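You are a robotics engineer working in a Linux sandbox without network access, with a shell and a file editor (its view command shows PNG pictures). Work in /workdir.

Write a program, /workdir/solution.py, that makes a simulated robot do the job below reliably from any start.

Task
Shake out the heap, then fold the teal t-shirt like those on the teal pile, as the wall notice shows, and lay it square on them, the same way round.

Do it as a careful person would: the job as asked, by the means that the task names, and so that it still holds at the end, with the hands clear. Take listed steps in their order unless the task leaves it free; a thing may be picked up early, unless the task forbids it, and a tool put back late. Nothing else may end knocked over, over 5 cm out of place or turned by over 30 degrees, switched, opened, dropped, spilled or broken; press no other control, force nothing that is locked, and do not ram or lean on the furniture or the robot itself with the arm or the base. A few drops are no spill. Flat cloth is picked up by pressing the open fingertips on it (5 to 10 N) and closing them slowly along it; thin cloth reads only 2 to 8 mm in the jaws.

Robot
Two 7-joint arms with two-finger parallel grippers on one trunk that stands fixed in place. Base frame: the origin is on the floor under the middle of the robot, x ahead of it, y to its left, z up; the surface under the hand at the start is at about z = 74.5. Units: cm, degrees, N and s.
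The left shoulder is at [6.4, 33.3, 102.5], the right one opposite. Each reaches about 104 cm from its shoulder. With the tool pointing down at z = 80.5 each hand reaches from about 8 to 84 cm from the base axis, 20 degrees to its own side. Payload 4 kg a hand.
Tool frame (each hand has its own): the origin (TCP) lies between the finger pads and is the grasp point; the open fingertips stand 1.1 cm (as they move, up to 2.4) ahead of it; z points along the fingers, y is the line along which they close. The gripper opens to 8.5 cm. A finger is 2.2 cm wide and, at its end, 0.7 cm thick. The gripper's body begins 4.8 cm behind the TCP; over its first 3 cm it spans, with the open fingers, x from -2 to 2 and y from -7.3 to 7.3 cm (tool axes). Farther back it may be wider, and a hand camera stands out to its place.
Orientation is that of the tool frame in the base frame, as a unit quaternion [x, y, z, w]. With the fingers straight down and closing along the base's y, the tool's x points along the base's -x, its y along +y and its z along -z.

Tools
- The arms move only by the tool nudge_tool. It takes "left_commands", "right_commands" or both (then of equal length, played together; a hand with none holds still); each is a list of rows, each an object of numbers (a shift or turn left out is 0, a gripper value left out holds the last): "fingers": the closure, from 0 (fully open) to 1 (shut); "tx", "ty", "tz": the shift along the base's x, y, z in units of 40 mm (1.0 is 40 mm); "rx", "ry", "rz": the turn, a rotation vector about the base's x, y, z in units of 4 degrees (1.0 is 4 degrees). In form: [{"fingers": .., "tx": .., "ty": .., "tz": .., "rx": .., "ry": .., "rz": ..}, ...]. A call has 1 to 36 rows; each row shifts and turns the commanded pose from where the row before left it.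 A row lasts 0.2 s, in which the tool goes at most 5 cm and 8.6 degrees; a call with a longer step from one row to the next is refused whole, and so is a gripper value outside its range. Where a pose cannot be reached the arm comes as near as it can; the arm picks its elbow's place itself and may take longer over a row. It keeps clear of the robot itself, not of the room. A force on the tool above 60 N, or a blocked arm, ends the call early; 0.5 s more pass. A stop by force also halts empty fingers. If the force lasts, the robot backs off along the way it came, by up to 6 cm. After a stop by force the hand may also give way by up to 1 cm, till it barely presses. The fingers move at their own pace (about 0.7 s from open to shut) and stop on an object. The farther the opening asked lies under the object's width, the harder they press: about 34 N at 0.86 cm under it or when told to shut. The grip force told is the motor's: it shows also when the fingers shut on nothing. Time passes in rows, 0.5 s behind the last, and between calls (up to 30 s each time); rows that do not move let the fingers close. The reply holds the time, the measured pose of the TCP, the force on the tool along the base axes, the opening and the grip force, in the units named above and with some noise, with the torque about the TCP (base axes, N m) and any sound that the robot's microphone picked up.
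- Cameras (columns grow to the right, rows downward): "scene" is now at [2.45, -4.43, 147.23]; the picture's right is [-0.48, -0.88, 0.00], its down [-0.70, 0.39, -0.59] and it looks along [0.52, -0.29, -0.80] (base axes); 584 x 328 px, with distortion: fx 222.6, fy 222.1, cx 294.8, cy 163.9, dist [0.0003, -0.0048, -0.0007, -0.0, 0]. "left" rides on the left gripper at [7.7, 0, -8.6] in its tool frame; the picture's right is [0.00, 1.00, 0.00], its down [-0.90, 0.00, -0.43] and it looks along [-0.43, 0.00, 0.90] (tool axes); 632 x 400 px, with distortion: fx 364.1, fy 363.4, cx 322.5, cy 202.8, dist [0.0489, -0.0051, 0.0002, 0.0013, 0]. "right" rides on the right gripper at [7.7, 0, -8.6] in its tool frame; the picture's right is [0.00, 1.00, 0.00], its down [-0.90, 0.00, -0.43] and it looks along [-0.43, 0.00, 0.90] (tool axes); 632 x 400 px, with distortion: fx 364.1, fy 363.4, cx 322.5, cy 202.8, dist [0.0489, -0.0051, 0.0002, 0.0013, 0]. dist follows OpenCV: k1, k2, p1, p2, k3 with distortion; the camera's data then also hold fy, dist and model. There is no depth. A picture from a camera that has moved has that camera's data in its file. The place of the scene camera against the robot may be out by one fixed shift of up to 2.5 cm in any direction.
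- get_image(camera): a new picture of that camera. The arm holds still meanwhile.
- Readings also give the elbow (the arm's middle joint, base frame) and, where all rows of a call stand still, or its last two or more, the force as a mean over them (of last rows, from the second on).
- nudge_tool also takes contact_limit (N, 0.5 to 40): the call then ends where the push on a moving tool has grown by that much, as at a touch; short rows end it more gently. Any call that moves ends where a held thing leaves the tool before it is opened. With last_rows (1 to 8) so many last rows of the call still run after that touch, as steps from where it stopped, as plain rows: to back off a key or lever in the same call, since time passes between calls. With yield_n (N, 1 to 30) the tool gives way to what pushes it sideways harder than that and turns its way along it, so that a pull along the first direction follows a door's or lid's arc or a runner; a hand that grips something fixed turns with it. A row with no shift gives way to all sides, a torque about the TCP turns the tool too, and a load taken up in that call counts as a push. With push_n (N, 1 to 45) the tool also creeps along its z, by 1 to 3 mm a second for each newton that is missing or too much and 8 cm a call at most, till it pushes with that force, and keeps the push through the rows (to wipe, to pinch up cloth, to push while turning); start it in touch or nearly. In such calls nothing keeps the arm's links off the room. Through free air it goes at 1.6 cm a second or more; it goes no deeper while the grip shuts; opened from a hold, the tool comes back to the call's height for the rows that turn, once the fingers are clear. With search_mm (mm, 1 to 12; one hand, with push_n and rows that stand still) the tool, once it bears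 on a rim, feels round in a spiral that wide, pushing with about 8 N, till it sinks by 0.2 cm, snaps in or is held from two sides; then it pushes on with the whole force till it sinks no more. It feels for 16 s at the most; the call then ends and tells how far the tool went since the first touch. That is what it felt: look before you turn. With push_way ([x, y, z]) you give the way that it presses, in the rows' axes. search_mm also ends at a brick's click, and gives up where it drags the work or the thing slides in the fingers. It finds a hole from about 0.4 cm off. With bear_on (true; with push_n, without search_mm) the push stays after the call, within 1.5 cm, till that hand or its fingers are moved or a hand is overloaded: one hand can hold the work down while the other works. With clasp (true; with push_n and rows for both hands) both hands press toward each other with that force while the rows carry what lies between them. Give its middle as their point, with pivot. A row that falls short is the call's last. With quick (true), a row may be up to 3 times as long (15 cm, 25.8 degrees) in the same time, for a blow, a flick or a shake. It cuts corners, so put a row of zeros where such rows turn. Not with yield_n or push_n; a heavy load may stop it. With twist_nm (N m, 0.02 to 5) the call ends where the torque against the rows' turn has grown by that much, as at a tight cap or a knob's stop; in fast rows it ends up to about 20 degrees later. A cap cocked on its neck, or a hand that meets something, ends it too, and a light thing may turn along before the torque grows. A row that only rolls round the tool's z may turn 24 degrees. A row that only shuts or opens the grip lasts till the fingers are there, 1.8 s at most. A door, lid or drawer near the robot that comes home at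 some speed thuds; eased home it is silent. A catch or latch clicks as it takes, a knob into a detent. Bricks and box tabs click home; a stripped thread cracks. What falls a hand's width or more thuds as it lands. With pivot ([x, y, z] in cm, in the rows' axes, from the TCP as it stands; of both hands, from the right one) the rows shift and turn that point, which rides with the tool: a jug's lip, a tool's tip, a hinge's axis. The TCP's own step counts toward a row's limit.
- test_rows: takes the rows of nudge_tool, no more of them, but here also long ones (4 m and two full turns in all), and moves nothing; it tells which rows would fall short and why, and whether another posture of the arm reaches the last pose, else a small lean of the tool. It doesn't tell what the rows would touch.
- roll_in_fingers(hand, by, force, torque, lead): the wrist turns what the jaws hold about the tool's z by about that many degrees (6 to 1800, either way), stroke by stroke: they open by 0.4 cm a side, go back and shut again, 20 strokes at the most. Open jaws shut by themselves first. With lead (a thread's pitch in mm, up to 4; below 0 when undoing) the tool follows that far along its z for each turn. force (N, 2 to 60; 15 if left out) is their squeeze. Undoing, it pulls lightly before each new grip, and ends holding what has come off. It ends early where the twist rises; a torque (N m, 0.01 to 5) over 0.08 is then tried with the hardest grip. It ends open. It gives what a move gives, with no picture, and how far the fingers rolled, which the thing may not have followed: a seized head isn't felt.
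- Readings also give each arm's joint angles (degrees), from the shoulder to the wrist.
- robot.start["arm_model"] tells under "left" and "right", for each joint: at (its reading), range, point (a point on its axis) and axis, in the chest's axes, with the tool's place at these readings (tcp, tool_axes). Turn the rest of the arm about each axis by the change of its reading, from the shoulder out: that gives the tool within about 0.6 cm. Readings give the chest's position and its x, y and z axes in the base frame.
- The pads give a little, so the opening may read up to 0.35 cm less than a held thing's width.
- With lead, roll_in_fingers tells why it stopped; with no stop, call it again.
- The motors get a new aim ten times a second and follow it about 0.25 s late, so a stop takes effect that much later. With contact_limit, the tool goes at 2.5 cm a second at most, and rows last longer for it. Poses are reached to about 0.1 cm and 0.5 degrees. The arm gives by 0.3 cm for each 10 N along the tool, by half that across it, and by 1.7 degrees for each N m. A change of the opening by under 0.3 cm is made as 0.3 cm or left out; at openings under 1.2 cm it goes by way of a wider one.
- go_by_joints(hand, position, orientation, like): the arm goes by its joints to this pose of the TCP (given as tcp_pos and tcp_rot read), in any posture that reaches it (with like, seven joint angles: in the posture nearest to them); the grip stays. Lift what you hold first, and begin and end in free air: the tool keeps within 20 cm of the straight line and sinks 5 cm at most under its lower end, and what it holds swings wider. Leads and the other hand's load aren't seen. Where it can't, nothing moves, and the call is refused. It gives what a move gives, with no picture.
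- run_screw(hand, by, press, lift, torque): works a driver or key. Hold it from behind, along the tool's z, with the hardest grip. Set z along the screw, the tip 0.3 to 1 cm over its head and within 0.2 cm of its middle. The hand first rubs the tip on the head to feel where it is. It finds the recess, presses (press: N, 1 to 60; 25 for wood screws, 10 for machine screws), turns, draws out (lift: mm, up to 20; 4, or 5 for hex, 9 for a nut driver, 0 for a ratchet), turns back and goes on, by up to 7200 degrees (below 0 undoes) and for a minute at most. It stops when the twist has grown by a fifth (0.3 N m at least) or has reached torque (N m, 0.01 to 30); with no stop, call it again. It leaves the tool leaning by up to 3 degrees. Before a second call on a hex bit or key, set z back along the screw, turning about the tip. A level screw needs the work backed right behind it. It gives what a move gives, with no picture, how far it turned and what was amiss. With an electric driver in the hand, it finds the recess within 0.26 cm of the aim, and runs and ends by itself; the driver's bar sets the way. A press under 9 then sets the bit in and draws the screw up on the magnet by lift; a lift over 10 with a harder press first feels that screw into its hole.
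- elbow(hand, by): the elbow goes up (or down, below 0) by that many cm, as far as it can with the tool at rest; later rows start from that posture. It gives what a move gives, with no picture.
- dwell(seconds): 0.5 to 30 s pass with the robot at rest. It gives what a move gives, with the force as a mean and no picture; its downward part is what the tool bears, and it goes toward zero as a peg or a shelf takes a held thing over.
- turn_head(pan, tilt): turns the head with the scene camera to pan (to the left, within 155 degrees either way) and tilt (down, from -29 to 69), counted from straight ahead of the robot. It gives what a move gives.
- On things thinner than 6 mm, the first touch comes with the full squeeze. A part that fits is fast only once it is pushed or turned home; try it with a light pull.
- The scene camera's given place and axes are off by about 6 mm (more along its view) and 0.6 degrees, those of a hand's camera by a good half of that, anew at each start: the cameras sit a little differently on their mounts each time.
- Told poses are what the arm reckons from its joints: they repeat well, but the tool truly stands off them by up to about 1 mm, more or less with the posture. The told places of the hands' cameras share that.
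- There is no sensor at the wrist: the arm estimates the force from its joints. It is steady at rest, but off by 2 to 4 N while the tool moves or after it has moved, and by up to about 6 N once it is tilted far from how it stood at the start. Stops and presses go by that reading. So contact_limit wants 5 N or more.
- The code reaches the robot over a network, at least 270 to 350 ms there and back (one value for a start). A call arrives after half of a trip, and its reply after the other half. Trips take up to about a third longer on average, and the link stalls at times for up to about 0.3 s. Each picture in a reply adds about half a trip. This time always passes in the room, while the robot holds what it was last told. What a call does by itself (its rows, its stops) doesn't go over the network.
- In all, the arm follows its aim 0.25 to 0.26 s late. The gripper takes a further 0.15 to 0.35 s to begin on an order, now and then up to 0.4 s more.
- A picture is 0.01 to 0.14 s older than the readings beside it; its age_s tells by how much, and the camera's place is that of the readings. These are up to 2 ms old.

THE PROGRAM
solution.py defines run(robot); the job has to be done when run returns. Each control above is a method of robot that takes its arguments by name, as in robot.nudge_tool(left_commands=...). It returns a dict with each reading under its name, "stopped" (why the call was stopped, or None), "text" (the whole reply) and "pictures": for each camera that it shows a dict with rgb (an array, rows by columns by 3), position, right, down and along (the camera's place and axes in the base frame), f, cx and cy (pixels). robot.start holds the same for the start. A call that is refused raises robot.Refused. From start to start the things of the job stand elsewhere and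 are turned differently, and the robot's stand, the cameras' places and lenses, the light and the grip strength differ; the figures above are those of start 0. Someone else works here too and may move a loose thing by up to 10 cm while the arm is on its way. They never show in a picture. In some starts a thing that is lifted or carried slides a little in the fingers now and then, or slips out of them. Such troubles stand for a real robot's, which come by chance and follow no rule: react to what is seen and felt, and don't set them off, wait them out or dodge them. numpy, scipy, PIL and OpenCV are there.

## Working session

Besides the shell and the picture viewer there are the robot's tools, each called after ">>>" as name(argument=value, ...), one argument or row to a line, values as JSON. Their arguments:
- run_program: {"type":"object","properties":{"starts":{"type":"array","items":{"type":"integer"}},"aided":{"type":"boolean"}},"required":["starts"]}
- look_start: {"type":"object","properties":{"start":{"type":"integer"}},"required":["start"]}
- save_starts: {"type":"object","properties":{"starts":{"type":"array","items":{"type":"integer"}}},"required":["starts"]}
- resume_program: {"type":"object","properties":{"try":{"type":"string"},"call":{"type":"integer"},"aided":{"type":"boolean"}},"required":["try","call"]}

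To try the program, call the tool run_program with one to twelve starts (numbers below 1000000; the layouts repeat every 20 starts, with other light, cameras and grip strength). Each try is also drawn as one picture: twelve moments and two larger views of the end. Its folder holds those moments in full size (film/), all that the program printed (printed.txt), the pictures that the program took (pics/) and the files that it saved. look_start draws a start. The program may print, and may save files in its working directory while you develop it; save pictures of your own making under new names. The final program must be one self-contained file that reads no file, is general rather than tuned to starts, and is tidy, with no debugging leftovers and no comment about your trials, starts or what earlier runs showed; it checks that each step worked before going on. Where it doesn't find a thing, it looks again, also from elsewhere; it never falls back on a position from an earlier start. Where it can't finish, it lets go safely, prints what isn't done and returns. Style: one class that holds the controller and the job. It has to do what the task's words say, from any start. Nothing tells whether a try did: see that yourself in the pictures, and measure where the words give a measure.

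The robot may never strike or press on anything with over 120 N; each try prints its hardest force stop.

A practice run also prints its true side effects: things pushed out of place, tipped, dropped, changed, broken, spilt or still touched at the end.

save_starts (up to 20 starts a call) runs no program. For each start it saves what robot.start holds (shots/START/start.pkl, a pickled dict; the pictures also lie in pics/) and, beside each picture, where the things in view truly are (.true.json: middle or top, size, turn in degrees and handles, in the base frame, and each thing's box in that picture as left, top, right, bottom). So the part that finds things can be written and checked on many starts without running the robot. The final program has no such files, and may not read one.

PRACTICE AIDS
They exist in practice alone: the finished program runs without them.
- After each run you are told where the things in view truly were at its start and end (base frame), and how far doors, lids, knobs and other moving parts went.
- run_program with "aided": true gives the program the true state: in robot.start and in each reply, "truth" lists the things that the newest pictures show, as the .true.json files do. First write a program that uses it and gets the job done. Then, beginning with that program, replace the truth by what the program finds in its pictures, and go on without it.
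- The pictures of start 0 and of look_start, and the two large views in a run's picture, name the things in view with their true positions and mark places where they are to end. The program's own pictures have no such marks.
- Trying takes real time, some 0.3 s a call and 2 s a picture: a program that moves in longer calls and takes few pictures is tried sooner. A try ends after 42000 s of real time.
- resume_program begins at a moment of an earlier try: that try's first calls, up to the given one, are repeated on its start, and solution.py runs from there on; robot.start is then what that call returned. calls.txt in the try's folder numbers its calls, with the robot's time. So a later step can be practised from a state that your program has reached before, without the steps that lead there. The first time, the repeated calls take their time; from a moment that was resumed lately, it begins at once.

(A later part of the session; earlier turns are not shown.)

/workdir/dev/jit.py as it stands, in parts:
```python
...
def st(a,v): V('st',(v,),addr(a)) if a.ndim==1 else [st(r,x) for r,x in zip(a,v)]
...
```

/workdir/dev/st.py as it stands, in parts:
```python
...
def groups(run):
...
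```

```bash
cd /workdir/dev
cat cloth.py hands.py; cat t15.py | head -60
```

```text
"""My own rough two-layer t-shirt simulator (table frame, z from the table top)."""
import numpy as np, scipy.sparse as sp, cv2
from scipy.spatial import Delaunay, cKDTree
from jit import *
F=np.float32; I=np.int32
HALF=dict(hem=(22.5,0),pit=(22.5,44),cuff=(29.5,38.5),tip=(35.5,48.5),sh=(22,61.5),neck=(8.5,65.5))
def seg(a,b,h):
    n=max(1,round(np.hypot(*np.subtract(b,a))/h)); return list(np.linspace(a,b,n+1)[:-1])
def mesh(h,H=HALF):
    P=[];T=[];side=[];ids={}
    for f in (0,1):
        drop=(1.8,8.0)[f]; a=np.linspace(0,np.pi/2,200); arc=np.c_[H['neck'][0]*np.cos(a),H['neck'][1]-drop*np.sin(a)]
        s=np.r_[0,np.cumsum(np.hypot(*np.diff(arc,axis=0).T))]; t=np.linspace(0,s[-1],round(s[-1]/h)+1); arc=np.c_[np.interp(t,s,arc[:,0]),np.interp(t,s,arc[:,1])]; arc[-1,0]=0
        O=[];S=[]
        for a,b,sewn in (((0,0),H['hem'],0),(H['hem'],H['pit'],1),(H['pit'],H['cuff'],1),(H['cuff'],H['tip'],0),(H['tip'],H['sh'],1),(H['sh'],H['neck'],1)):
            q=seg(a,b,h); O+=q; S+=[sewn or (k==0 and a!=(0,0)) for k in range(len(q))]
        O+=list(arc); S+=[1]+[0]*(len(arc)-1); O=np.array(O); O=np.r_[O,O[-2:0:-1]*[-1,1]]; S=S+S[-2:0:-1]
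        gx,gy=np.meshgrid(np.arange(-40,40)*h,np.arange(0,90)*h*.866); gx=gx+(np.arange(90)%2)[:,None]*h/2
        G=np.c_[gx.ravel(),gy.ravel()]+f*np.array([.5*h,.29*h])+np.random.default_rng(f).normal(0,.04*h,(gx.size,2)); c=O.astype(F)
        G=np.array([g for g in G if abs(g[0])<40 and g[1]<70 and cv2.pointPolygonTest(c,(float(g[0]),float(g[1])),True)>.55*h])
        Q=np.r_[O,G]
        for it in range(4):
            t=Delaunay(Q).simplices; t=t[[cv2.pointPolygonTest(c,tuple(map(float,m)),True)>.05 for m in Q[t].mean(1)]]
            if it<3:
                acc=np.zeros_like(Q); np.add.at(acc,t.ravel(),np.repeat(Q[t].mean(1),3,0)); n=np.bincount(t.ravel(),minlength=len(Q)); Q[len(O):]=(acc/np.maximum(n,1)[:,None])[len(O):]
        m=[]
        for k,q in enumerate(Q):
            key=tuple(q.round(3)) if k<len(O) and S[k] else (f,k)+(0,)
            if key not in ids: ids[key]=len(P); P.append([*q,0 if len(key)==2 else 2*f-1])
            m.append(ids[key])
        t=np.array(m)[t]; T.append(t if f else t[:,::-1]); side+=[f]*len(t)
    return np.array(P),np.vstack(T),np.array(side)
def batches(C,dummy,rng):
    todo=list(rng.permutation(len(C))); out=[]
    while todo:
        used=set(); b=[]; k=0
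        while len(b)<16 and k<min(len(todo),200):
            if used.isdisjoint(C[todo[k]]): used.update(C[todo[k]]); b.append(todo.pop(k))
            else: k+=1
        out+=b+[-1]*(16-len(b))
    return np.array(out)
class Cloth:
    def __init__(s,h=1.9,Lb=1.3,mu_t=.5,mu_c=.4,th=.2,dt=6e-4,drag=1.0,H=HALF):
        rng=np.random.default_rng(0); s.h=h; s.dt=dt; s.th=th; s.H=H
        s.M,s.T,s.side=mesh(h,H); M,T=s.M,s.T; s.n=n=len(M); s.N=N=(n+4+15)//16*16
        s.x,s.xp,s.v,s.f,s.nrm=(np.zeros((3,N),F) for _ in range(5)); s.w=np.zeros(N,F); s.w[:n]=1
        s.x[:,n:]=np.array([[0],[80],[400]])+np.arange(N-n)*3
        em={}
        for k,t in enumerate(T):
            for a in range(3): em.setdefault(tuple(sorted((t[a],t[(a+1)%3]))),[]).append((t[(a+2)%3],s.side[k]))
        s.opp=np.array([[o[0][0],o[-1][0] if len(o)>1 else -1] for o in em.values()]); s.heal=None
        s.E=E=np.array(list(em)); Hg=np.array([[*e,o[0][0],o[1][0]] for e,o in em.items() if len(o)==2 and o[0][1]==o[1][1]])
        A=sp.coo_matrix((np.ones(2*len(E)),(E.ravel(),E[:,::-1].ravel())),(n,n)).tocsr(); s.avg=(sp.diags(1/np.asarray(A.sum(1)).ravel())@A).astype(F)
        P=M[:,:2]; L=np.linalg.norm(P[E[:,0]]-P[E[:,1]],axis=1); s.L=L
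        cr=lambda a,b:a[:,0]*b[:,1]-a[:,1]*b[:,0]
        area=np.abs(cr(P[T[:,1]]-P[T[:,0]],P[T[:,2]]-P[T[:,0]])).sum()/2/n
        e=P[Hg[:,1]]-P[Hg[:,0]]; le=np.linalg.norm(e,axis=1); W=np.zeros((len(Hg),4)); hs=0
        for k in (2,3):
            d=P[Hg[:,k]]-P[Hg[:,0]]; hk=np.abs(cr(e,d))/le; t=(d*e).sum(1)/le**2; W[:,k]=1/hk; W[:,0]-=(1-t)/hk; W[:,1]-=t/hk; hs=hs+hk
        Kb=981*Lb**3/area*le/(hs/2)
        o=batches(E,n,rng); ei=np.where(o[:,None]<0,[n,n+1],E[o]).T.astype(I).copy(); eL=np.where(o<0,3,L[o]).astype(F); s.ne=len(o)
        o=batches(Hg,n,rng); hi=np.where(o[:,None]<0,n+np.arange(4),Hg[o]).T.astype(I).copy(); hW=np.where(o[:,None]<0,0,W[o]).T.astype(F).copy(); hK=Kb[o].astype(F); s.nh=len(o)
        x,xp,v,f,w=s.x,s.xp,s.v,s.f,s.w; s.p=p=np.zeros(16,F); s.pi=pi=np.zeros(4,I); s.set_pile(66,76,0)
        def integrate():
            X=ld(x); U=ld(v); Nn=ld(s.nrm); Fo=ld(f); Wv=ld(w); vn=dot(U,Nn); k=vn*(vabs(vn)*(.03*drag)+1.0*drag); st(xp,X)
            a=[Fo[j]-Nn[j]*k-U[j]*(.5*drag) for j in range(3)]; a[2]=a[2]-981
            st(x,[X[j]+(U[j]+a[j]*Wv*dt)*dt for j in range(3)])
        def stretch():
            a,b=ld(ei); A,B=gat(x,a),gat(x,b); wa,wb=gat(w,a),gat(w,b); d=sub(B,A); l=sqrt(dot(d,d)+1e-8); C=l-ld(eL)
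            C=sel(C<0,C*.02,C*.7)/(l*(wa+wb+1e-6)); sca(x,a,add(A,scl(d,C*wa))); sca(x,b,sub(B,scl(d,C*wb)))
        def bend():
            ii=ld(hi); Wk=ld(hW); C=None; X0=gat(x,ii[0])
            for k in (1,2,3): t=scl(sub(gat(x,ii[k]),X0),Wk[k]); C=t if C is None else add(C,t)
            C=scl(C,ld(hK)*(vmin(dot(C,C),4)*.2+1))
            for k in range(4): sca(f,ii[k],sub(gat(f,ii[k]),scl(C,Wk[k])))
        def world():
            X=ld(x); Xp=ld(xp); Wv=ld(w)
            def push(X,dist,nv,mu):
                pen=vmax(th/2-dist,0)*Wv; X=add(X,scl(nv,pen)); d=sub(X,Xp); t=sub(d,scl(nv,dot(d,nv)))
                return sub(X,scl(t,vmin(pen*mu*rsqrt(dot(t,t)+1e-16),1)))
            c,sn=par(p,4),par(p,5); a=X[0]-par(p,2); b=X[1]-par(p,3); lx=a*c+b*sn; ly=b*c-a*sn
            dx=lx-clamp(lx,-13.1,13.1); dy=ly-clamp(ly,-17.4,17.4); q=[dx*c-dy*sn,dx*sn+dy*c,vmax(X[2]-2.7,0)+1e-5]; l=sqrt(dot(q,q))
            X=push(X,l-1.2,scl(q,1/l),mu_c*1.2)
            q=[X[0]*0,vmin(X[1]-49.4,0),X[2]-clamp(X[2],-2.5,-1)+1e-6]; l=sqrt(dot(q,q)); X=push(X,l-1,scl(q,1/l),mu_t)
            X=[vmax(X[0],-68),vmin(X[1],121.5),vmax(X[2],-74.4)]; st(x,X); st(v,scl(sub(X,Xp),1/dt))
        s.kint,s.kstr,s.kbend,s.kworld=(Kernel(k) for k in (integrate,stretch,bend,world))
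        s.lists=[]; CAP=600000; AC=80000; s.iota=np.arange(AC,dtype=I); s.perm=np.zeros(AC,I); HB=19
        s.Tt=T.T.astype(I).copy(); s.Et=E.T.astype(I).copy(); s.cand=cand=np.zeros((2,CAP+32),I); act=np.zeros((2,AC+32),I); s.act=act
        s.stamp=0; s.known=np.zeros(0,np.int64); s.ncross=0; s.fixes=0
        for kind in 'te':
            nb=len(T) if kind=='t' else len(E); na=n if kind=='t' else nb
            B=np.zeros((7,nb+32),F); B[:3,nb:]=1e5; Bi=np.zeros(nb+32,I); A=np.zeros((7,na),F); Ai=np.zeros(na,I); lo=np.zeros(na,I); hi_=np.zeros(na,I)
            ci=np.zeros((4,AC),I); cw=np.zeros((4,AC),F); cm=np.zeros((4,AC),F); cn=np.zeros((3,AC),F); cr0=np.zeros((3,AC),F); cth=np.zeros(AC,F); ck=np.zeros(AC,I); cs=np.zeros(AC,I)
            hk=np.zeros(1<<HB,I); hv=np.zeros((6,1<<HB),F)
            def broad():
                a=old(A); b=ld(B); d=sub(a[:3],b[:3]); u=sub(a[3:6],b[3:6]); u2=dot(u,u)+1e-6; r=a[6]+b[6]+u2*rsqrt(u2)*par(p,0)
                emit(dot(d,d)<r*r,cand,[old(Ai),ld(Bi)])
            def geom(a,b):
                if kind=='t':
                    ii=[a]+gat(s.Tt,b); X=[gat(x,i) for i in ii]; e1=sub(X[2],X[1]); e2=sub(X[3],X[1]); q=sub(X[0],X[1])
                    a11,a12,a22,b1,b2=dot(e1,e1)+1e-6,dot(e1,e2),dot(e2,e2)+1e-6,dot(q,e1),dot(q,e2); det=1/(a11*a22-a12*a12+1e-7)
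                    s_=(b1*a22-b2*a12)*det; t_=(b2*a11-b1*a12)*det; inner=(s_>0)&(t_>0)&(s_+t_<1)
                    s1=clamp(b1/a11,0,1); t2=clamp(b2/a22,0,1); t3=clamp((b2-b1+a11-a12)/(a11+a22-2*a12),0,1); s3=1-t3
                    d1=s1*(s1*a11-2*b1); d2=t2*(t2*a22-2*b2); d3=s3*(s3*a11+2*t3*a12-2*b1)+t3*(t3*a22-2*b2)
                    m=d1<d2; sb=m&s1; tb=andn(m,t2); m=d3<vmin(d1,d2); s_=sel(inner,s_,sel(m,s3,sb)); t_=sel(inner,t_,sel(m,t3,tb))
                    Wk=[const(1),s_+t_-1,-s_,-t_]; r=sub(q,add(scl(e1,s_),scl(e2,t_))); bad=ieq(a,ii[1])|ieq(a,ii[2])|ieq(a,ii[3])
                else:
                    ii=gat(s.Et,a)+gat(s.Et,b); X=[gat(x,i) for i in ii]; e1=sub(X[1],X[0]); e2=sub(X[3],X[2]); q=sub(X[0],X[2])
                    a11,a12,a22,b1,b2=dot(e1,e1)+1e-6,dot(e1,e2),dot(e2,e2)+1e-6,dot(q,e1),dot(q,e2)
                    s_=clamp((a12*b2-b1*a22)/(a11*a22-a12*a12+1e-5),0,1); t_=clamp((a12*s_+b2)/a22,0,1); s_=clamp((a12*t_-b1)/a11,0,1)
                    inner=(s_>0)&(s_<1)&(t_>0)&(t_<1); Wk=[1-s_,s_,t_-1,-t_]; r=sub(add(q,scl(e1,s_)),scl(e2,t_))
                    bad=ieq(ii[0],ii[2])|ieq(ii[0],ii[3])|ieq(ii[1],ii[2])|ieq(ii[1],ii[3])
                return ii,Wk,r,inner,bad,s_,t_
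            def mix(arr,ii,Wk):
                X0=gat(arr,ii[0]); r=None
                for k in (1,2,3): t=scl(sub(gat(arr,ii[k]),X0),Wk[k]); r=t if r is None else add(r,t)
                return r
            def narrow():
                a,b=ld(cand); ii,Wk,r,inner,bad,s_,t_=geom(a,b); l=sqrt(dot(r,r)+1e-12); u=mix(v,ii,Wk)
                ok=l+vmin(dot(u,r)/l,0)*par(p,0)*1.3<th+.06+sqrt(dot(u,u))*par(p,0)*.5
                if kind=='e': ok=ok&(inner|(l<th*.6))
                else: ok=ok&(inner|(l<th*1.6))
                emit(andn(bad,ok),act,[a,b])
            def setup():
                a,b=gat(act,ld(s.perm)); ii,Wk,r,inner,bad,s_,t_=geom(a,b); l=sqrt(dot(r,r)+1e-12); nv=scl(r,1/l)
                key=iadd(imul(a,iconst(16384)),b) if kind=='t' else iadd(imul(iadd(a,b),iconst(16411)),imul(a,b))
                sl=shr(imul(key,iconst(2654435761)),iconst(32-HB)); seen=ieq(gat(hk,sl),iadd(key,par(pi,0))); o=gat(hv,sl)
                sg=1 if kind=='t' else sel(a<b,const(1),const(-1))
                if kind=='e': sg=sel(iadd(a,iconst(1<<29))<iadd(b,iconst(1<<29)),const(1),const(-1)); o=scl(o,sg)
                flip=seen&inner&(dot(nv,o[:3])<-.5); sgn=sel(flip,const(-1),const(1)); nv=scl(nv,sgn)
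                st(ci,ii); st(cw,Wk); m=[Wk[k]*gat(w,ii[k]) for k in range(4)]; den=1/(m[0]*Wk[0]+m[1]*Wk[1]+m[2]*Wk[2]+m[3]*Wk[3]+.05)
                st(cm,scl(m,den)); st(cn,nv); st(cr0,[r[j]-(seen&o[3+j]) for j in range(3)]); st(cth,vmin(l*sgn+.05,th)); st(ck,key); st(cs,sl); st(sgs,sg if kind=='e' else const(1))
            sgs=np.zeros(AC,F)
            def solve():
                ii=ld(ci); Wk=ld(cw); X=[gat(x,i) for i in ii]; r=None
                for k in (1,2,3): t=scl(sub(X[k],X[0]),Wk[k]); r=t if r is None else add(r,t)
                nv=ld(cn); lam=vmax(ld(cth)-dot(r,nv),0); d=sub(r,ld(cr0)); t=sub(d,scl(nv,dot(d,nv)))
                dl=sub(scl(nv,lam),scl(t,vmin(lam*mu_c*rsqrt(dot(t,t)+1e-16),1))); st(cr0,add(r,dl)); m=ld(cm); on=lam>0
                for k in range(4): sca(x,ii[k],add(X[k],scl(dl,m[k])),on)
            def save():
                r=mix(x,ld(ci),ld(cw)); sl=ld(cs); sca(hk,sl,iadd(ld(ck),par(pi,1))); sca(hv,sl,scl(ld(cn)+sub(r,ld(cr0)),ld(sgs)))
            s.lists.append(dict(kind=kind,A=A,Ai=Ai,B=B,Bi=Bi,lo=lo,hi=hi_,nb=nb,n=0,broad=Kernel(broad,lo,hi_,CAP),narrow=Kernel(narrow,cap=AC-32),setup=Kernel(setup),solve=Kernel(solve),save=Kernel(save)))
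        xA,xB=s.lists[1],s.lists[0]; s.xlo=np.zeros(len(E),I); s.xhi=np.zeros(len(E),I)
        def xbroad():
            a=old(xA['A']); b=ld(xB['B']); d=sub(a[:3],b[:3]); u=sub(a[3:6],b[3:6]); r=(a[6]+b[6])*.92+sqrt(dot(u,u))*par(p,0); emit(dot(d,d)<r*r,cand,[old(xA['Ai']),ld(xB['Bi'])])
        def cross(a,b): return [a[1]*b[2]-a[2]*b[1],a[2]*b[0]-a[0]*b[2],a[0]*b[1]-a[1]*b[0]]
        def xnarrow():
            a,b=ld(cand); ii=gat(s.Et,a)+gat(s.Tt,b); X=[gat(x,i) for i in ii]; d=sub(X[1],X[0]); e1=sub(X[3],X[2]); e2=sub(X[4],X[2]); pp=cross(d,e2); det=1/(dot(e1,pp)+1e-9)
            o=sub(X[0],X[2]); q=cross(o,e1); u_=dot(o,pp)*det; v_=dot(d,q)*det; w_=dot(e2,q)*det; bad=None
            for i in ii[:2]:
                for j in ii[2:]: bad=ieq(i,j) if bad is None else bad|ieq(i,j)
            emit(andn(bad,(u_>0)&(v_>0)&(u_+v_<1)&(w_>0)&(w_<1)),act,[a,b])
        s.kxb=Kernel(xbroad,s.xlo,s.xhi,CAP); s.kxn=Kernel(xnarrow,cap=AC-32)
        s.t=0; s.still=0
        s.VT=sp.coo_matrix((np.ones(T.size,F),(T.ravel(),np.repeat(np.arange(len(T)),3))),(n,len(T))).tocsr(); s.count=0
    def set_pile(s,u,v,deg): s.pile=(u,v,deg); s.p[2:6]=u,v,np.cos(np.radians(deg)),np.sin(np.radians(deg))
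    @property
    def X(s): return s.x[:,:s.n].T
    def flat(s,u,v,deg,face_up=False):
        a=np.radians(deg-90); sg=1 if face_up else -1; px=s.M[:,0]*sg; py=s.M[:,1]-32
        s.x[:,:s.n]=u+px*np.cos(a)-py*np.sin(a),v+px*np.sin(a)+py*np.cos(a),s.th*1.1+sg*s.M[:,2]*s.th*.55; s.v[:]=0; s.still=0
    def near(s,px,py): return int(np.argmin(np.hypot(s.M[:,0]-px,s.M[:,1]-py)))
    def contacts(s,T):
        s.p[0]=T; s.stamp+=1; s.pi[:2]=(s.stamp-1)*7%1000003,s.stamp*7%1000003; n=s.n
        xv=np.concatenate([s.x[:,:n],s.v[:,:n]]); ax=int(np.argmax(xv[:3].std(1))); vm=min(1.,2*T*float(np.abs(xv[3+ax]-xv[3+ax].mean()).max()))
        for L in s.lists:
            if L['kind']=='t':
                q=[xv.take(i,1) for i in s.Tt]; c=(q[0]+q[1]+q[2])*F(1/3); r=np.sqrt(np.max([((k[:3]-c[:3])**2).sum(0) for k in q],0))
                if s.count%4==0:
                    a,b=q[1][:3]-q[0][:3],q[2][:3]-q[0][:3]; nn=s.VT@np.stack([a[1]*b[2]-a[2]*b[1],a[2]*b[0]-a[0]*b[2],a[0]*b[1]-a[1]*b[0]],1); s.nrm[:,:n]=(nn/(np.linalg.norm(nn,axis=1)[:,None]+.3)).T
            else:
                q=[xv.take(i,1) for i in s.Et]; c=(q[0]+q[1])*F(.5); r=np.sqrt(((q[0][:3]-c[:3])**2).sum(0))
            o=np.argsort(c[ax]); nb=L['nb']; B=L['B']; B[:6,:nb]=c.take(o,1); B[6,:nb]=r[o]; L['Bi'][:nb]=o; key=B[ax,:nb]; R=s.h*.75
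            if L['kind']=='t':
                o=np.argsort(xv[ax]); L['A'][:6]=xv.take(o,1); L['A'][6]=s.th*.6; L['Ai'][:]=o; k=L['A'][ax]
                L['lo'][:]=4*np.searchsorted(key,k-R-vm); L['hi'][:]=4*np.searchsorted(key,k+R+vm)
            else:
                L['A'][:]=B[:,:nb]; L['A'][6]+=s.th*.2; L['Ai'][:]=o; L['lo'][:]=4*(s.iota[:nb]+1); L['hi'][:]=4*np.searchsorted(key,key+1.2*s.h+vm)
            m=L['broad'].f(len(L['Ai'])); L['m']=m; s.cand[:,m:m+16]=0 if L['kind']=='e' else [[s.T[0,0]],[0]]
            m=L['narrow'].f(m) if m else 0; nbt=(m+15)//16; L['n']=16*nbt
            if m:
                s.perm[:16*nbt]=np.minimum(s.iota[:nbt,None]+s.iota[:16]*nbt,m-1).ravel(); L['setup'].f(16*nbt)
        key=s.lists[0]['B'][ax,:len(s.T)]; k=s.lists[1]['A'][ax]; s.xlo[:]=4*np.searchsorted(key,k-s.h*1.1); s.xhi[:]=4*np.searchsorted(key,k+s.h*1.1)
        s.xm=m=s.kxb.f(len(k)); s.cand[:,m:m+16]=0; s.x0=s.x.copy()
    def untangle(s):
        from scipy.sparse.csgraph import connected_components
        links=np.zeros((0,5),I); x=s.x
        for it in range(8):
            m=s.kxn.f(s.xm); a,b=s.act[0,:m].astype(np.int64),s.act[1,:m]; key=a*65536+b
            new=~np.isin(key,s.known) if m else key
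            if not m or not new.any(): break
            links=np.r_[links,np.c_[s.E[a[new]],s.T[b[new]]]]; ids,inv=np.unique(links,return_inverse=True); inv=inv.reshape(-1,5)
            lab=np.arange(len(ids))
            for _ in range(20):
                old=lab.copy(); np.minimum.at(lab,inv.ravel(),np.repeat(lab[inv].min(1),5)); lab=lab[lab]
                if (old==lab).all(): break
            wt=np.where(s.w[ids]>0,1,30.); tot=np.bincount(lab,wt)+1e-9
            for j in range(3):
                x[j,ids]=s.x0[j,ids]+(np.bincount(lab,wt*(x[j,ids]-s.x0[j,ids]))/tot)[lab]; s.v[j,ids]=(np.bincount(lab,wt*s.v[j,ids])/tot)[lab]
            s.fixes+=1
        s.known=key; s.ncross=m
    def plan(s):
        vm=float(np.sqrt(((s.v[:,:s.n]**2).sum(0)).max())); s.vmax=vm
        return int(np.clip(.6/(vm+1)/s.dt/4,1,4))*4
    def step(s,k):
        s.contacts(k*s.dt); s.count+=1; sol=[(L['solve'].f,L['n']) for L in s.lists if L['n']]; N=s.N
        for i in range(k):
            if i%4==0: s.f[:]=0; s.kbend.f(s.nh)
            s.kint.f(N); s.kstr.f(s.ne)
            for f,m in sol: f(m)
            s.kworld.f(N)
        s.untangle()
        for L in s.lists:
            if L['n']: L['save'].f(L['n'])
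        V=s.v[:,:s.n]; V+=((s.avg@V.T).T-V)*(s.w[:s.n]*F(25*k*s.dt)); s.t+=k*s.dt
    def run(s,T):
        t=s.t+T
        while s.t<t: s.step(s.plan())
"""Gripper model on top of my cloth simulator (table frame, z from the table top)."""
from cloth import *
from scipy.spatial.transform import Rotation as Rot
def down(close,tilt=0,az=0):
    """tool frame: fingers closing along azimuth close"""
    a=np.radians(close); y=np.array([np.cos(a),np.sin(a),0]); z=np.array([0,0,-1.]); R=np.c_[np.cross(y,z),y,z]
    b=np.radians(az); return Rot.from_rotvec(np.radians(tilt)*np.array([np.sin(b),-np.cos(b),0])).as_matrix()@R
def tip_ahead(gap): return 2.4-1.3*(gap/8.5)**2.6
class Hand:
    def __init__(s,cl):
        s.c=cl; s.p=np.array([0,0,200.]); s.R=down(0); s.gap=8.5; s.aim=8.5; s.ids=np.zeros(0,int); s.loc=np.zeros((0,3)); s.state='open'; s.read=8.5; s.layers=0; s.depth=99
    def local(s): return (s.c.X-s.p)@s.R
    def drop(s):
        c=s.c; c.w[s.ids]=1; had=len(s.ids); s.ids=np.zeros(0,int); s.state='open'; c.still=0
        if had:
            v=c.v.copy(); near=np.r_[np.linalg.norm(c.X-s.p,axis=1)<9,np.zeros(c.N-c.n,bool)]
            for i in range(14): c.v[:]=0; c.step(1 if i<8 else 2)
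            c.v[:]=v*~near
    def fingers(s,dt):
        c=s.c
        if s.aim>s.gap+1e-6:
            if len(s.ids): s.drop()
            s.gap=min(s.aim,s.gap+12*dt); s.read=s.gap; s.state='open'
        elif s.aim<s.gap-1e-6 and s.state!='held':
            g=max(s.aim,s.gap-6*dt); tz=tip_ahead(s.gap)
            if s.state=='open':
                L=s.local(); pad=(np.abs(L[:,0])<1.1+.42*c.h)&(L[:,2]<tz+.7+1.1*abs(s.R[2,0]))&(L[:,2]>-4)&(c.w[:c.n]>0)
                if (pad&(np.abs(L[:,1])<s.gap/2+1.2)).any():
                    i=np.nonzero(pad&(np.abs(np.abs(L[:,1])-s.gap/2-.35)<.5*c.h)&(L[:,2]>tz-3))[0]
                    s.ids=i; s.loc=L[i].copy(); s.sg=np.sign(L[i,1]); c.w[i]=0; s.state='closing'; s.z0=c.X[i,2].copy(); s.g0=s.gap
                    s.mid=np.nonzero(pad&(np.abs(L[:,1])<s.gap/2)&(c.w[:c.n]>0))[0]
            if s.state=='closing':
                c.still=0; y=s.loc[:,1]-s.sg*(s.gap-g)/2; s.loc[:,1]=s.sg*np.maximum(s.sg*y,.3+.8*(s.z0-.1).clip(0,1.2))
                L=(c.X[s.mid]-s.p)@s.R; over=L[:,1]-L[:,1].clip(-g/2-.2,g/2+.2)
                c.v[:,s.mid]+=(-s.R[:,1][:,None]*over*(9000*dt)+np.array([0,0,2200*dt])[:,None]).astype(F)
                if g<.9:
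                    L=s.local(); i=np.union1d(s.ids,s.mid[np.abs(L[s.mid,1])<1.3]); i=i[(L[i,2]<tz+1.2)]
                    c.w[s.ids]=1; s.ids=i; s.loc=L[i].copy(); c.w[i]=0; s.state='held' if len(i) else 'open'
                    s.read=min(2.5,.14+.018*len(i)*(c.h/1.9)**2); s.gap=g=s.read
            if s.state!='held': s.gap=s.read=g
    def drive(s,p,R,dt):
        s.p,s.R=p,R
        if len(s.ids):
            T=s.loc@R.T+p
            if s.state=='closing': T[:,2]=s.z0
            T[:,2]=np.maximum(T[:,2],.1); s.c.v[:,s.ids]=((T-s.c.X[s.ids])/dt).T
class World:
    def __init__(s,**kw):
        s.c=Cloth(**kw); s.h=[Hand(s.c),Hand(s.c)]; s.t=0; s.awake=0; s.on_frame=None; s.ft=0
    def advance(s,T,goal=None):
        """goal: per hand (p,R) or None"""
        c=s.c; goal=goal or [None,None]; A=[]
        for h,g in zip(s.h,goal):
            g=g or (h.p,h.R); A.append((h.p.copy(),h.R.copy(),np.asarray(g[0],float),Rot.from_matrix(g[1]@h.R.T).as_rotvec()))
            if len(h.ids) and (np.abs(A[-1][2]-h.p).max()>1e-3 or np.abs(A[-1][3]).max()>1e-4): c.still=0
        t=0
        while t<T-1e-9:
            sleep=c.still>.25
            if sleep: dt=min(.02,T-t)
            else:
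                k=c.plan(); dt=k*c.dt
            t+=dt; f=min(1,t/T)
            for h,(p0,R0,p1,w) in zip(s.h,A):
                h.fingers(dt); th=np.linalg.norm(w)*f; R=R0
                if th>1e-9:
                    a=w*f/th; K=np.array([[0,-a[2],a[1]],[a[2],0,-a[0]],[-a[1],a[0],0]]); R=(np.eye(3)+np.sin(th)*K+(1-np.cos(th))*K@K)@R0
                h.drive(p0+(p1-p0)*f,R,dt)
            if not sleep:
                c.step(k); s.awake+=dt
                moving=any(len(h.ids) and (h.state=='closing' or np.abs(a[2]-a[0]).max()>1e-3) for h,a in zip(s.h,A))
                c.still=c.still+dt if not moving and np.percentile(np.abs(c.v[:,:c.n:7]).max(0),97)<.7 else 0
                if c.still>.25: c.v[:]=0
        s.t+=t
    # direct helpers for strategy tests
    def pinch(s,spots,gap=4.5):
        for h,q in zip(s.h,spots):
            if q is None: continue
            h.drop(); h.gap=h.aim=gap; h.R=down(q[2]); h.p=np.array([q[0],q[1],(q[3] if len(q)>3 else 0)+2.3]); h.aim=0
        s.advance(gap/6+.1)
    def path(s,L=None,R=None,speed=22,turn=(0,0)):
        n=len(L if L is not None else R)
        for k in range(n):
            g=[None if P is None else (np.array(P[k],float),Rot.from_euler('z',a/n,degrees=True).as_matrix()@h.R) for P,h,a in zip((L,R),s.h,turn)]
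            s.advance(max(.05,max(np.linalg.norm(x[0]-h.p) for x,h in zip(g,s.h) if x)/speed),g)
    def release(s,which=(0,1),wait=.8):
        s.advance(.3)
        for k in which: s.h[k].aim=5
        s.advance(wait)
    def at(s,px,py): return s.c.X[s.c.near(px,py)].astype(float)
def crossings(c):
    X=c.X.astype(float); E,T=c.E,c.T
    m=cKDTree(X[E].mean(1)).sparse_distance_matrix(cKDTree(X[T].mean(1)),c.h*1.15,output_type='ndarray'); e,t=E[m['i']],T[m['j']]
    k=~(e[:,:,None]==t[:,None,:]).any((1,2)); e,t=e[k],t[k]
    o=X[e[:,0]]; d=X[e[:,1]]-o; a=X[t[:,0]]; e1=X[t[:,1]]-a; e2=X[t[:,2]]-a; p=np.cross(d,e2); det=(e1*p).sum(1)+1e-12; s=o-a; u=(s*p).sum(1)/det; q=np.cross(s,e1); v=(d*q).sum(1)/det; w=(e2*q).sum(1)/det
    k=(u>0)&(v>0)&(u+v<1)&(w>0)&(w<1); e,t=e[k],t[k]; far=np.linalg.norm(c.M[e[:,0],:2]-c.M[t[:,0],:2],axis=1)>5
    return int((~far).sum()),int(far.sum()),e,t
def hang(w,m0,m1,r=2.2):
    """start hanging from two pattern points, hands along v"""
    c=w.c
    for h in w.h: h.drop()
    d=np.subtract(m1,m0); D=np.hypot(*d); e=d/D; nrm=np.array([e[1],-e[0]]); P=c.M[:,:2]-m0
    sg=1 if (P@nrm).mean()>0 else -1
    rng=np.random.default_rng(int(D*100)); a=P@e; b=P@nrm*sg
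    c.x[:,:c.n]=c.M[:,2]*.13*sg+.8*np.sin(a/7+rng.uniform(0,6))*b/50+.004*np.minimum(b,0)**2*rng.choice([-1,1]),a-D/2+76,85-b; c.v[:]=0; c.still=0; c.stamp+=5
    for h,m in zip(w.h,(m0,m1)):
        j=np.nonzero(np.hypot(*(c.M[:,:2]-m).T)<r)[0]; h.R=down(90); h.p=c.X[j].mean(0).astype(float); h.ids=j; h.loc=h.local()[j]; c.w[j]=0; h.state='held'; h.aim=h.gap=0
    return D
from tm import *
P=pickle.load(open(K+'2.pkl','rb'))[1]+[0,-25,0]; restore(P); x0,y0,_=P.min(0); x1,y1,_=P.max(0); sh=((.04,.45),(.15,.85),(.3,1),(.7,1),(.88,.7),(1,0))
if not os.path.exists(K+'4.pkl'):
    Q={k:over(grip(k,p,1.7),(2*(x1-x0)+3,0),[(f,z*10) for f,z in sh],2.2) for k,p in enumerate([(x0+1.5,y0+2.5),(x0+1.5,y0+29)])}
    move(Q,{k:[np.array((0,1,0))*170*f for f,z in sh] for k in (0,1)}); w.release(); pickle.dump(c.X.copy(),open(K+'4.pkl','wb'))
X=pickle.load(open(K+'4.pkl','rb')); m=(X.min(0)+X.max(0))/2; X=X-[m[0],m[1],0]; a,b=X[:,0].max(),X[:,1].max(); C=np.array([60,76.]); c.set_pile(*C,0)
def pl(F,q): return np.array(F[:2])+Rot.from_euler('z',F[2],degrees=True).apply([*q,0])[:2]
def pose():
    m=c.X.mean(0)[:2]; A=X[:,:2]-X[:,:2].mean(0); B=c.X[:,:2]-m; t=np.degrees(np.arctan2((A[:,0]*B[:,1]-A[:,1]*B[:,0]).sum(),(A*B).sum())); return (*pl((*m,t),-X[:,:2].mean(0)),t)
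def put(ang,dy,gap=1.):
    Y=moved(X,(0,0,0),(0,0,ang)); F=(C[0]-14.3-gap-Y[:,0].max(),C[1]+dy,ang); restore(Y+[*F[:2],0]); return F
def drag(q,F,pts,turn=None,speed=14):
    p=grip(1,pl(F,q),1.7); move({1:[np.r_[p[:2],pts[0][2]]]+pts},{1:[(0,0,t) for t in [0]+(turn or [0]*len(pts))]},speed); w.release()
def slide(q,G):
    F=pose(); p=grip(1,[pl(F,np.add(q,(0,d))) for d in (-4.6,4.6)]); T=np.linspace(0,1,6)[1:]
    move({1:[np.r_[pl(np.add(F,np.subtract(G,F)*t),q),p[2]] for t in T]},{1:[(0,0,(G[2]-F[2])*t) for t in T]},12); w.release()
if __name__=='__main__':
  for d in (9,16):
    F=put(0,0); q=(a-2,-b+2); p=pl(F,q); drag(q,F,[np.r_[p+[d,0],6.5]]); snap(tag=f'one{d}')
    F=pose(); q=(a-2,-b+29); p=pl(F,q); drag(q,F,[np.r_[C[0]-17.3+d+2,C[1]+q[1],6.5]]); snap(tag='two'); slide((a-2.2,-1),(*C,0)); snap(tag='slide')
  q=(a-2,-b+2)
  for ang,dy in ((30,3),(10,0)):
    F=put(ang,dy); p=pl(F,q); e=C+q-[6,0]; drag(q,F,[np.r_[e,6.5]]); snap(tag=f'corner{ang}'); slide((a-2.2,3),(*C,0)); snap(tag='slide')
  sheet(ims,5,K+'.png')
```

```bash
cd /workdir/dev; cat render.py tm.py mock.py script.py; nproc; free -g | head -2
```

```text
import numpy as np, cv2
def raster(uv,z,T,W,H):
    """returns triangle id, barycentrics, depth per pixel"""
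    P=uv[T].astype(np.float32); Zt=z[T]; ok=(Zt.min(1)>1.0)
    lo=np.maximum(np.ceil(P.min(1)),0).astype(int); hi=np.minimum(np.floor(P.max(1)),[W-1,H-1]).astype(int); sz=hi-lo+1
    e1=P[:,1]-P[:,0]; e2=P[:,2]-P[:,0]; det=e1[:,0]*e2[:,1]-e1[:,1]*e2[:,0]
    ids=np.nonzero(ok&(sz>0).all(1)&(np.abs(det)>1e-6))[0]; D=np.zeros(W*H,np.float32); tid=np.full(W*H,-1); B=np.zeros((W*H,2),np.float32)
    cnt=sz[ids].prod(1); cs=np.cumsum(cnt)
    for part in np.split(ids,np.searchsorted(cs,np.arange(1,cs[-1]//1500000+1)*1500000) if len(ids) else []):
        if not len(part): continue
        c=sz[part].prod(1); t=np.repeat(part,c); k=np.arange(c.sum())-np.repeat(np.cumsum(c)-c,c); y,x=np.divmod(k,sz[t,0]); x+=lo[t,0]; y+=lo[t,1]
        dx=(x-P[t,0,0]).astype(np.float32); dy=(y-P[t,0,1]).astype(np.float32); a=(dx*e2[t,1]-dy*e2[t,0])/det[t]; b=(dy*e1[t,0]-dx*e1[t,1])/det[t]
        m=(a>=0)&(b>=0)&(a+b<=1); t,a,b,px=t[m],a[m],b[m],(y*W+x)[m]
        iz=((1-a-b)/Zt[t,0]+a/Zt[t,1]+b/Zt[t,2]).astype(np.float32); np.maximum.at(D,px,iz); m=D[px]==iz
        tid[px[m]]=t[m]; B[px[m],0]=a[m]; B[px[m],1]=b[m]
    return tid,B,np.where(D>0,1/np.maximum(D,1e-9),1e4)
def print_colour(x,y):
    """colour of the shirt's front at pattern x,y"""
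    c=np.tile(np.array([50,104,108],np.float32),(len(x),1)); d=67-y; ax=np.abs(x)
    c[((ax<2.6)&(d>16.5)&(d<26)&~((ax<1.9)&(d>17.3)&(d<25.6)))|((ax<2.8)&(d>26)&(d<29.5))|((ax<8)&(d>31)&(d<34.5)&(np.sin(x*4.5)>-.6))]=(205,202,178)
    c[(ax<1.1)&(d>19.8)&(d<25)]=(210,130,55); return c
def cloth_pixels(cl,X,tid,B,view):
    T=cl.T; fn=np.cross(X[T[:,1]]-X[T[:,0]],X[T[:,2]]-X[T[:,0]]); fn/=np.linalg.norm(fn,axis=1)[:,None]+1e-9
    vn=np.zeros((2,len(X),3)); np.add.at(vn,(np.repeat(cl.side,3),T.ravel()),np.repeat(fn,3,0))
    w=np.c_[1-B.sum(1),B]; n=(vn[cl.side[tid][:,None],T[tid]]*w[...,None]).sum(1); n/=np.linalg.norm(n,axis=1)[:,None]+1e-9
    out=(fn[tid]*view).sum(1)<0; n*=np.where(out,1,-1)[:,None]; m=(cl.M[T[tid],:2]*w[...,None]).sum(1)
    c=print_colour(np.where(out&(cl.side[tid]==1),m[:,0],99),m[:,1])
    return c*(.62+.42*np.clip(n@np.array([.25,-.35,.9]),-.3,1))[:,None]
def ao(img,D,sc):
    d=np.minimum(D,300).astype(np.float32); o=np.clip((d-cv2.GaussianBlur(np.minimum(d,cv2.erode(d,np.ones((9,9)))+4),(0,0),sc)).clip(0,2)*.28,0,.4)
    return img*(1-o*(d<cv2.erode(d,np.ones((9,9)))+8))[...,None]
def view(cl,X=None,box=(-70,90,35,123),s=3.,el=90):
    """debug view, orthographic from above (el=90) or obliquely from the robot's side"""
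    X=np.array(cl.X if X is None else X,float); W,H=int((box[1]-box[0])*s),int((box[3]-box[2])*s); e=np.radians(el)
    pr=lambda X:np.c_[(X[:,0]-box[0])*s,(box[3]-(box[2]+(X[:,1]-box[2])*np.sin(e)+X[:,2]*np.cos(e)))*s]
    tid,B,D=raster(pr(X),250-X[:,2]*np.sin(e)+X[:,1]*np.cos(e),cl.T,W,H); img=np.full((H*W,3),150,np.float32); m=tid>=0
    img=img.reshape(H,W,3); u,v,a=cl.pile; a=np.radians(a); c=np.array([[-14.3,-18.6],[14.3,-18.6],[14.3,18.6],[-14.3,18.6]])@np.array([[np.cos(a),np.sin(a)],[-np.sin(a),np.cos(a)]])+[u,v]
    cv2.fillPoly(img,[pr(np.c_[c,np.full(4,3.9)]).round().astype(np.int32)],(190,120,120)); cv2.polylines(img,[pr(np.array([[-66,48.4,0],[126,48.4,0],[126,121,0],[-66,121,0.]])).astype(np.int32)],True,(90,60,30))
    img=img.reshape(-1,3); img[m]=cloth_pixels(cl,X,tid[m],B[m],np.array([0,np.cos(e),-np.sin(e)]))*1.35
    return ao(img.reshape(H,W,3),np.where(m,D,250 if el==90 else D[m].max()).reshape(H,W),2).clip(0,255).astype(np.uint8)[...,::-1].copy()
def sheet(ims,cols,path='/workdir/dev/o.png'):
    ims=list(ims)+[ims[0]*0]*(-len(ims)%cols); cv2.imwrite(path,np.vstack([np.hstack(ims[i:i+cols]) for i in range(0,len(ims),cols)]))
from hands import *; from render import *; import time,sys,pickle,os
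H=dict(hem=(22.4,0),pit=(22.6,40),cuff=(26.2,37.3),tip=(35.4,48),sh=(20.5,60.6),neck=(7.8,67)); K=sys.argv[1]
w=World(**dict(zip(('Lb','mu_c','mu_t'),{'r':(1.1,1.,.45),'s':(1.4,.9,.4)}[K])),H=H); c=w.c; c.set_pile(150,78,0); ims=[]
def snap(el=90,sz=(36,30),s=3.5,tag=''):
    m=(c.X.min(0)+c.X.max(0))/2; im=np.ascontiguousarray(view(c,box=(m[0]-sz[0],m[0]+sz[0],m[1]-sz[1],m[1]+sz[1]),s=s,el=el)); cv2.putText(im,f'{tag} {c.X[:,2].max():.1f}',(3,12),0,.4,(0,0,255),1); ims.append(im)
def restore(X):
    for h in w.h: h.drop(); h.aim=h.gap=5
    c.x[:,:c.n]=X.T; c.v[:]=0; c.stamp+=5; c.still=0; w.advance(.1)
def moved(X,F0,F1):
    return Rot.from_euler('z',F1[2]-F0[2],degrees=True).apply(X-[*F0[:2],0])+[*F1[:2],0]
def grip(k,pts,r=1.5):
    h=w.h[k]; h.drop(); pts=np.atleast_2d(pts); j=np.nonzero((np.linalg.norm(c.X[:,None,:2]-pts,axis=2)<r).any(1))[0]
    h.R=np.eye(3); h.p=np.r_[pts.mean(0),c.X[j,2].mean()]; h.ids=j; h.loc=h.local()[j]; c.w[j]=0; h.state='held'; h.aim=h.gap=0; return h.p.copy()
def move(paths,rots=None,speed=20):
    """paths: hand -> points; rots: hand -> rotation vectors (deg) from the grip's frame"""
    for i in range(len(next(iter(paths.values())))):
        g=[(np.array(paths[k][i],float),Rot.from_rotvec(np.radians(rots[k][i])).as_matrix() if rots else w.h[k].R) if k in paths else None for k in (0,1)]
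        w.advance(max(.12,max(np.linalg.norm(x[0]-h.p) for x,h in zip(g,w.h) if x)/speed),g)
def over(p,d,shape,z1):
    d=np.array(d,float); return [np.r_[p[:2]+d*f,p[2]+(z1-p[2])*f+z] for f,z in shape]
def fold(pts,ds,hs,z1,ax,ang=150,r=1.5):
    sh=((.1,.4),(.25,.8),(.4,1),(.6,1),(.75,.8),(.88,.5),(1,0)); P={k:over(grip(k,pts[k],r),ds[k],[(f,z*hs[k]) for f,z in sh],z1) for k in (0,1)}
    move(P,{k:[np.array(ax)*ang*f for f,z in sh] for k in (0,1)}); w.release()
import sys,os,importlib.util,pickle
sys.path.insert(0,'/workdir/dev')
from kin import *
class Mock:
    class Refused(Exception): pass
    def __init__(s,n):
        s.start=pickle.load(open(f'/workdir/shots/{n%20}/start.pkl','rb')); s.arm={h:Arm(s.start,h) for h in('left','right')}
        s.q={h:s.arm[h].q0.copy() for h in s.arm}; s.t=0; s.gap={h:8.5 for h in s.arm}; s.note=''
    def rep(s):
        r={'t':s.t,'stopped':None,'text':s.note,'pictures':{}}; s.note=''; s.t+=.4
        for h,a in s.arm.items():
            p,R,P,_=a.fk(s.q[h]); r.update({h+'_tcp_pos':p,h+'_tcp_rot':Rot.from_matrix(R).as_quat(),h+'_ft_force':np.zeros(3),h+'_finger_gap':s.gap[h],h+'_joint angles':s.q[h],h+'_elbow':P[3]})
        return r
    def nudge_tool(s,left_commands=None,right_commands=None,quick=False,**kw):
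        C={h:r for h,r in (('left',left_commands),('right',right_commands)) if r}; n=len(next(iter(C.values()))); assert n<=36; cur={h:s.arm[h].fk(s.q[h])[:2] for h in C}; s.clear=(99,); s.j6=[999,-999]; s.dq=0
        for i in range(n):
            for h in C:
                r=C[h][i]; p,R=cur[h]
                d=4*np.array([r.get(k,0) for k in('tx','ty','tz')]); w=4*np.array([r.get(k,0) for k in('rx','ry','rz')]); k=3 if quick else 1
                if np.linalg.norm(d)>5*k or np.linalg.norm(w)>8.6*k: raise s.Refused(f'long row {h} {i} {d} {w}')
                p=p+d; R=Rot.from_rotvec(np.radians(w)).as_matrix()@R; cur[h]=p,R; q0=s.q[h]
                s.q[h],e,er,_=s.arm[h].ik(p,R,s.q[h],n=12,up=.02); s.dq=max(s.dq,np.abs(s.q[h]-q0).max()); s.j6=[min(s.j6[0],s.q[h][5]),max(s.j6[1],s.q[h][5])]
                if e>.5 or er>2: s.note+=f'{h} out of reach row {i} {e:.1f} {er:.1f}\n'
                if 'fingers' in r: s.gap[h]=max(.4,8.5*(1-r['fingers']))
            s.clear=min(s.clear,(*map(float,clearance(s.arm,s.q['left'],s.q['right'])),i))
            if s.note: break
        s.t+=.2*n+.5; return s.rep()
    def go_by_joints(s,hand,position,orientation,like=None):
        s.q[hand],e,er,_=s.arm[hand].ik(np.array(position),Rot.from_quat(orientation).as_matrix(),like,up=0); assert e<.3; s.t+=3; return s.rep()
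    def turn_head(s,pan,tilt): s.t+=1.5; return s.rep()
    def dwell(s,seconds): s.t+=seconds; return s.rep()
    def get_image(s,camera): s.t+=.5; return {'pictures':{camera:s.start['pictures']['scene']}}
if __name__=='__main__':
    os.environ['START']=sys.argv[1]
    sp=importlib.util.spec_from_file_location('sol','/workdir/solution.py'); m=importlib.util.module_from_spec(sp); sp.loader.exec_module(m); m.run(Mock(int(sys.argv[1])))
    if os.path.exists('/workdir/dev/batch.t0'): os.remove('/workdir/dev/batch.t0')
src=open('/workdir/solution.py').read()
def put(P,z=.5): m.things['shirt']=(np.array(P,float),z)
A=int(sys.argv[1]) in (0,3,5,6,8,9,11,12,15,18,19)
blob=np.array([(-11,73)])+13*x.unit(np.arange(0,360,30)); tip=np.array((.3,63) if A else (-24,85.)); d=x.unit(x.bearing(tip-(-11,73))+90)
hull=cv2.convexHull(blob.astype(np.float32))[:,0]
if len(sys.argv)<=2:
    put(hull,1); m.things['lobe']=(np.array([(-11,73)+4*d,tip+(tip-(-11,73))*.2+3*d,tip+(tip-(-11,73))*.2-3*d,(-11,73)-4*d]),1)
else: put(slab((-9.3,69,-6),30.5,35.2),1.)
def f(c): m.things.pop('lobe',None); put([(-36,62),(-20,56),(20,60),(28,64),(20,68),(-20,74)],1)
after('hang_and_shake',f)
def f(c):
    corner,tip=c.poses[x.L][:2],c.poses[x.R][:2]; turn=x.bearing(tip-corner)-x.bearing(np.add(x.TIP,x.HEM))
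    F=np.r_[corner-x.place([0,0,turn],[2.5-x.HEM[0],3]),turn]; print('diag',F); put(x.place(F,SHIRT))
after('spread_by_the_ends',f)
after('lay_to_the_right',lambda c:put(x.place([-3,51.5,-6],SHIRT)))
after('lay_face_down',lambda c:put(x.place(x.LAID,np.c_[np.maximum(SHIRT[:,0],-14.3),SHIRT[:,1]])))
after('fold_right_side',lambda c:put(x.place(x.LAID,np.c_[np.clip(SHIRT[:,0],-14.3,14.8),SHIRT[:,1]])))
after('fold_hem',lambda c:put(slab((-11.5,65.5,-1),28.8,36.5),1.))
after('slide_package',lambda c:put(slab(x.PACKAGE,28.8,36.5),1.))
after('turn_over',lambda c,*a:m.things.pop('shirt',0))
FAIL=os.environ.get('FAIL')
if FAIL:
    name,nth=FAIL.split(':'); cnt=[0]; nt=M.nudge_tool
    def bad(s,**k):
        r=nt(s,**k); f=sys._getframe(); names=[]
        while f: names.append(f.f_code.co_name); f=f.f_back
        if name in names:
            cnt[0]+=1
            if cnt[0]==int(nth): r['stopped']='test'; r['text']='stopped in row 3: test'
        return r
    M.nudge_tool=bad
    def heap(c):
        if c.stacked: return
        m.things['shirt']=(hull+(-14,0),1); m.things['lobe']=(np.array([(-25,73)+4*d,tip+(tip-(-11,73))*.2+3*d-(14,0),tip+(tip-(-11,73))*.2-3*d-(14,0),(-25,73)-4*d]),1)
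    after('let_go',heap)
2
               total        used        free      shared  buff/cache   available
Mem:               3           0           3           0           0           3
```

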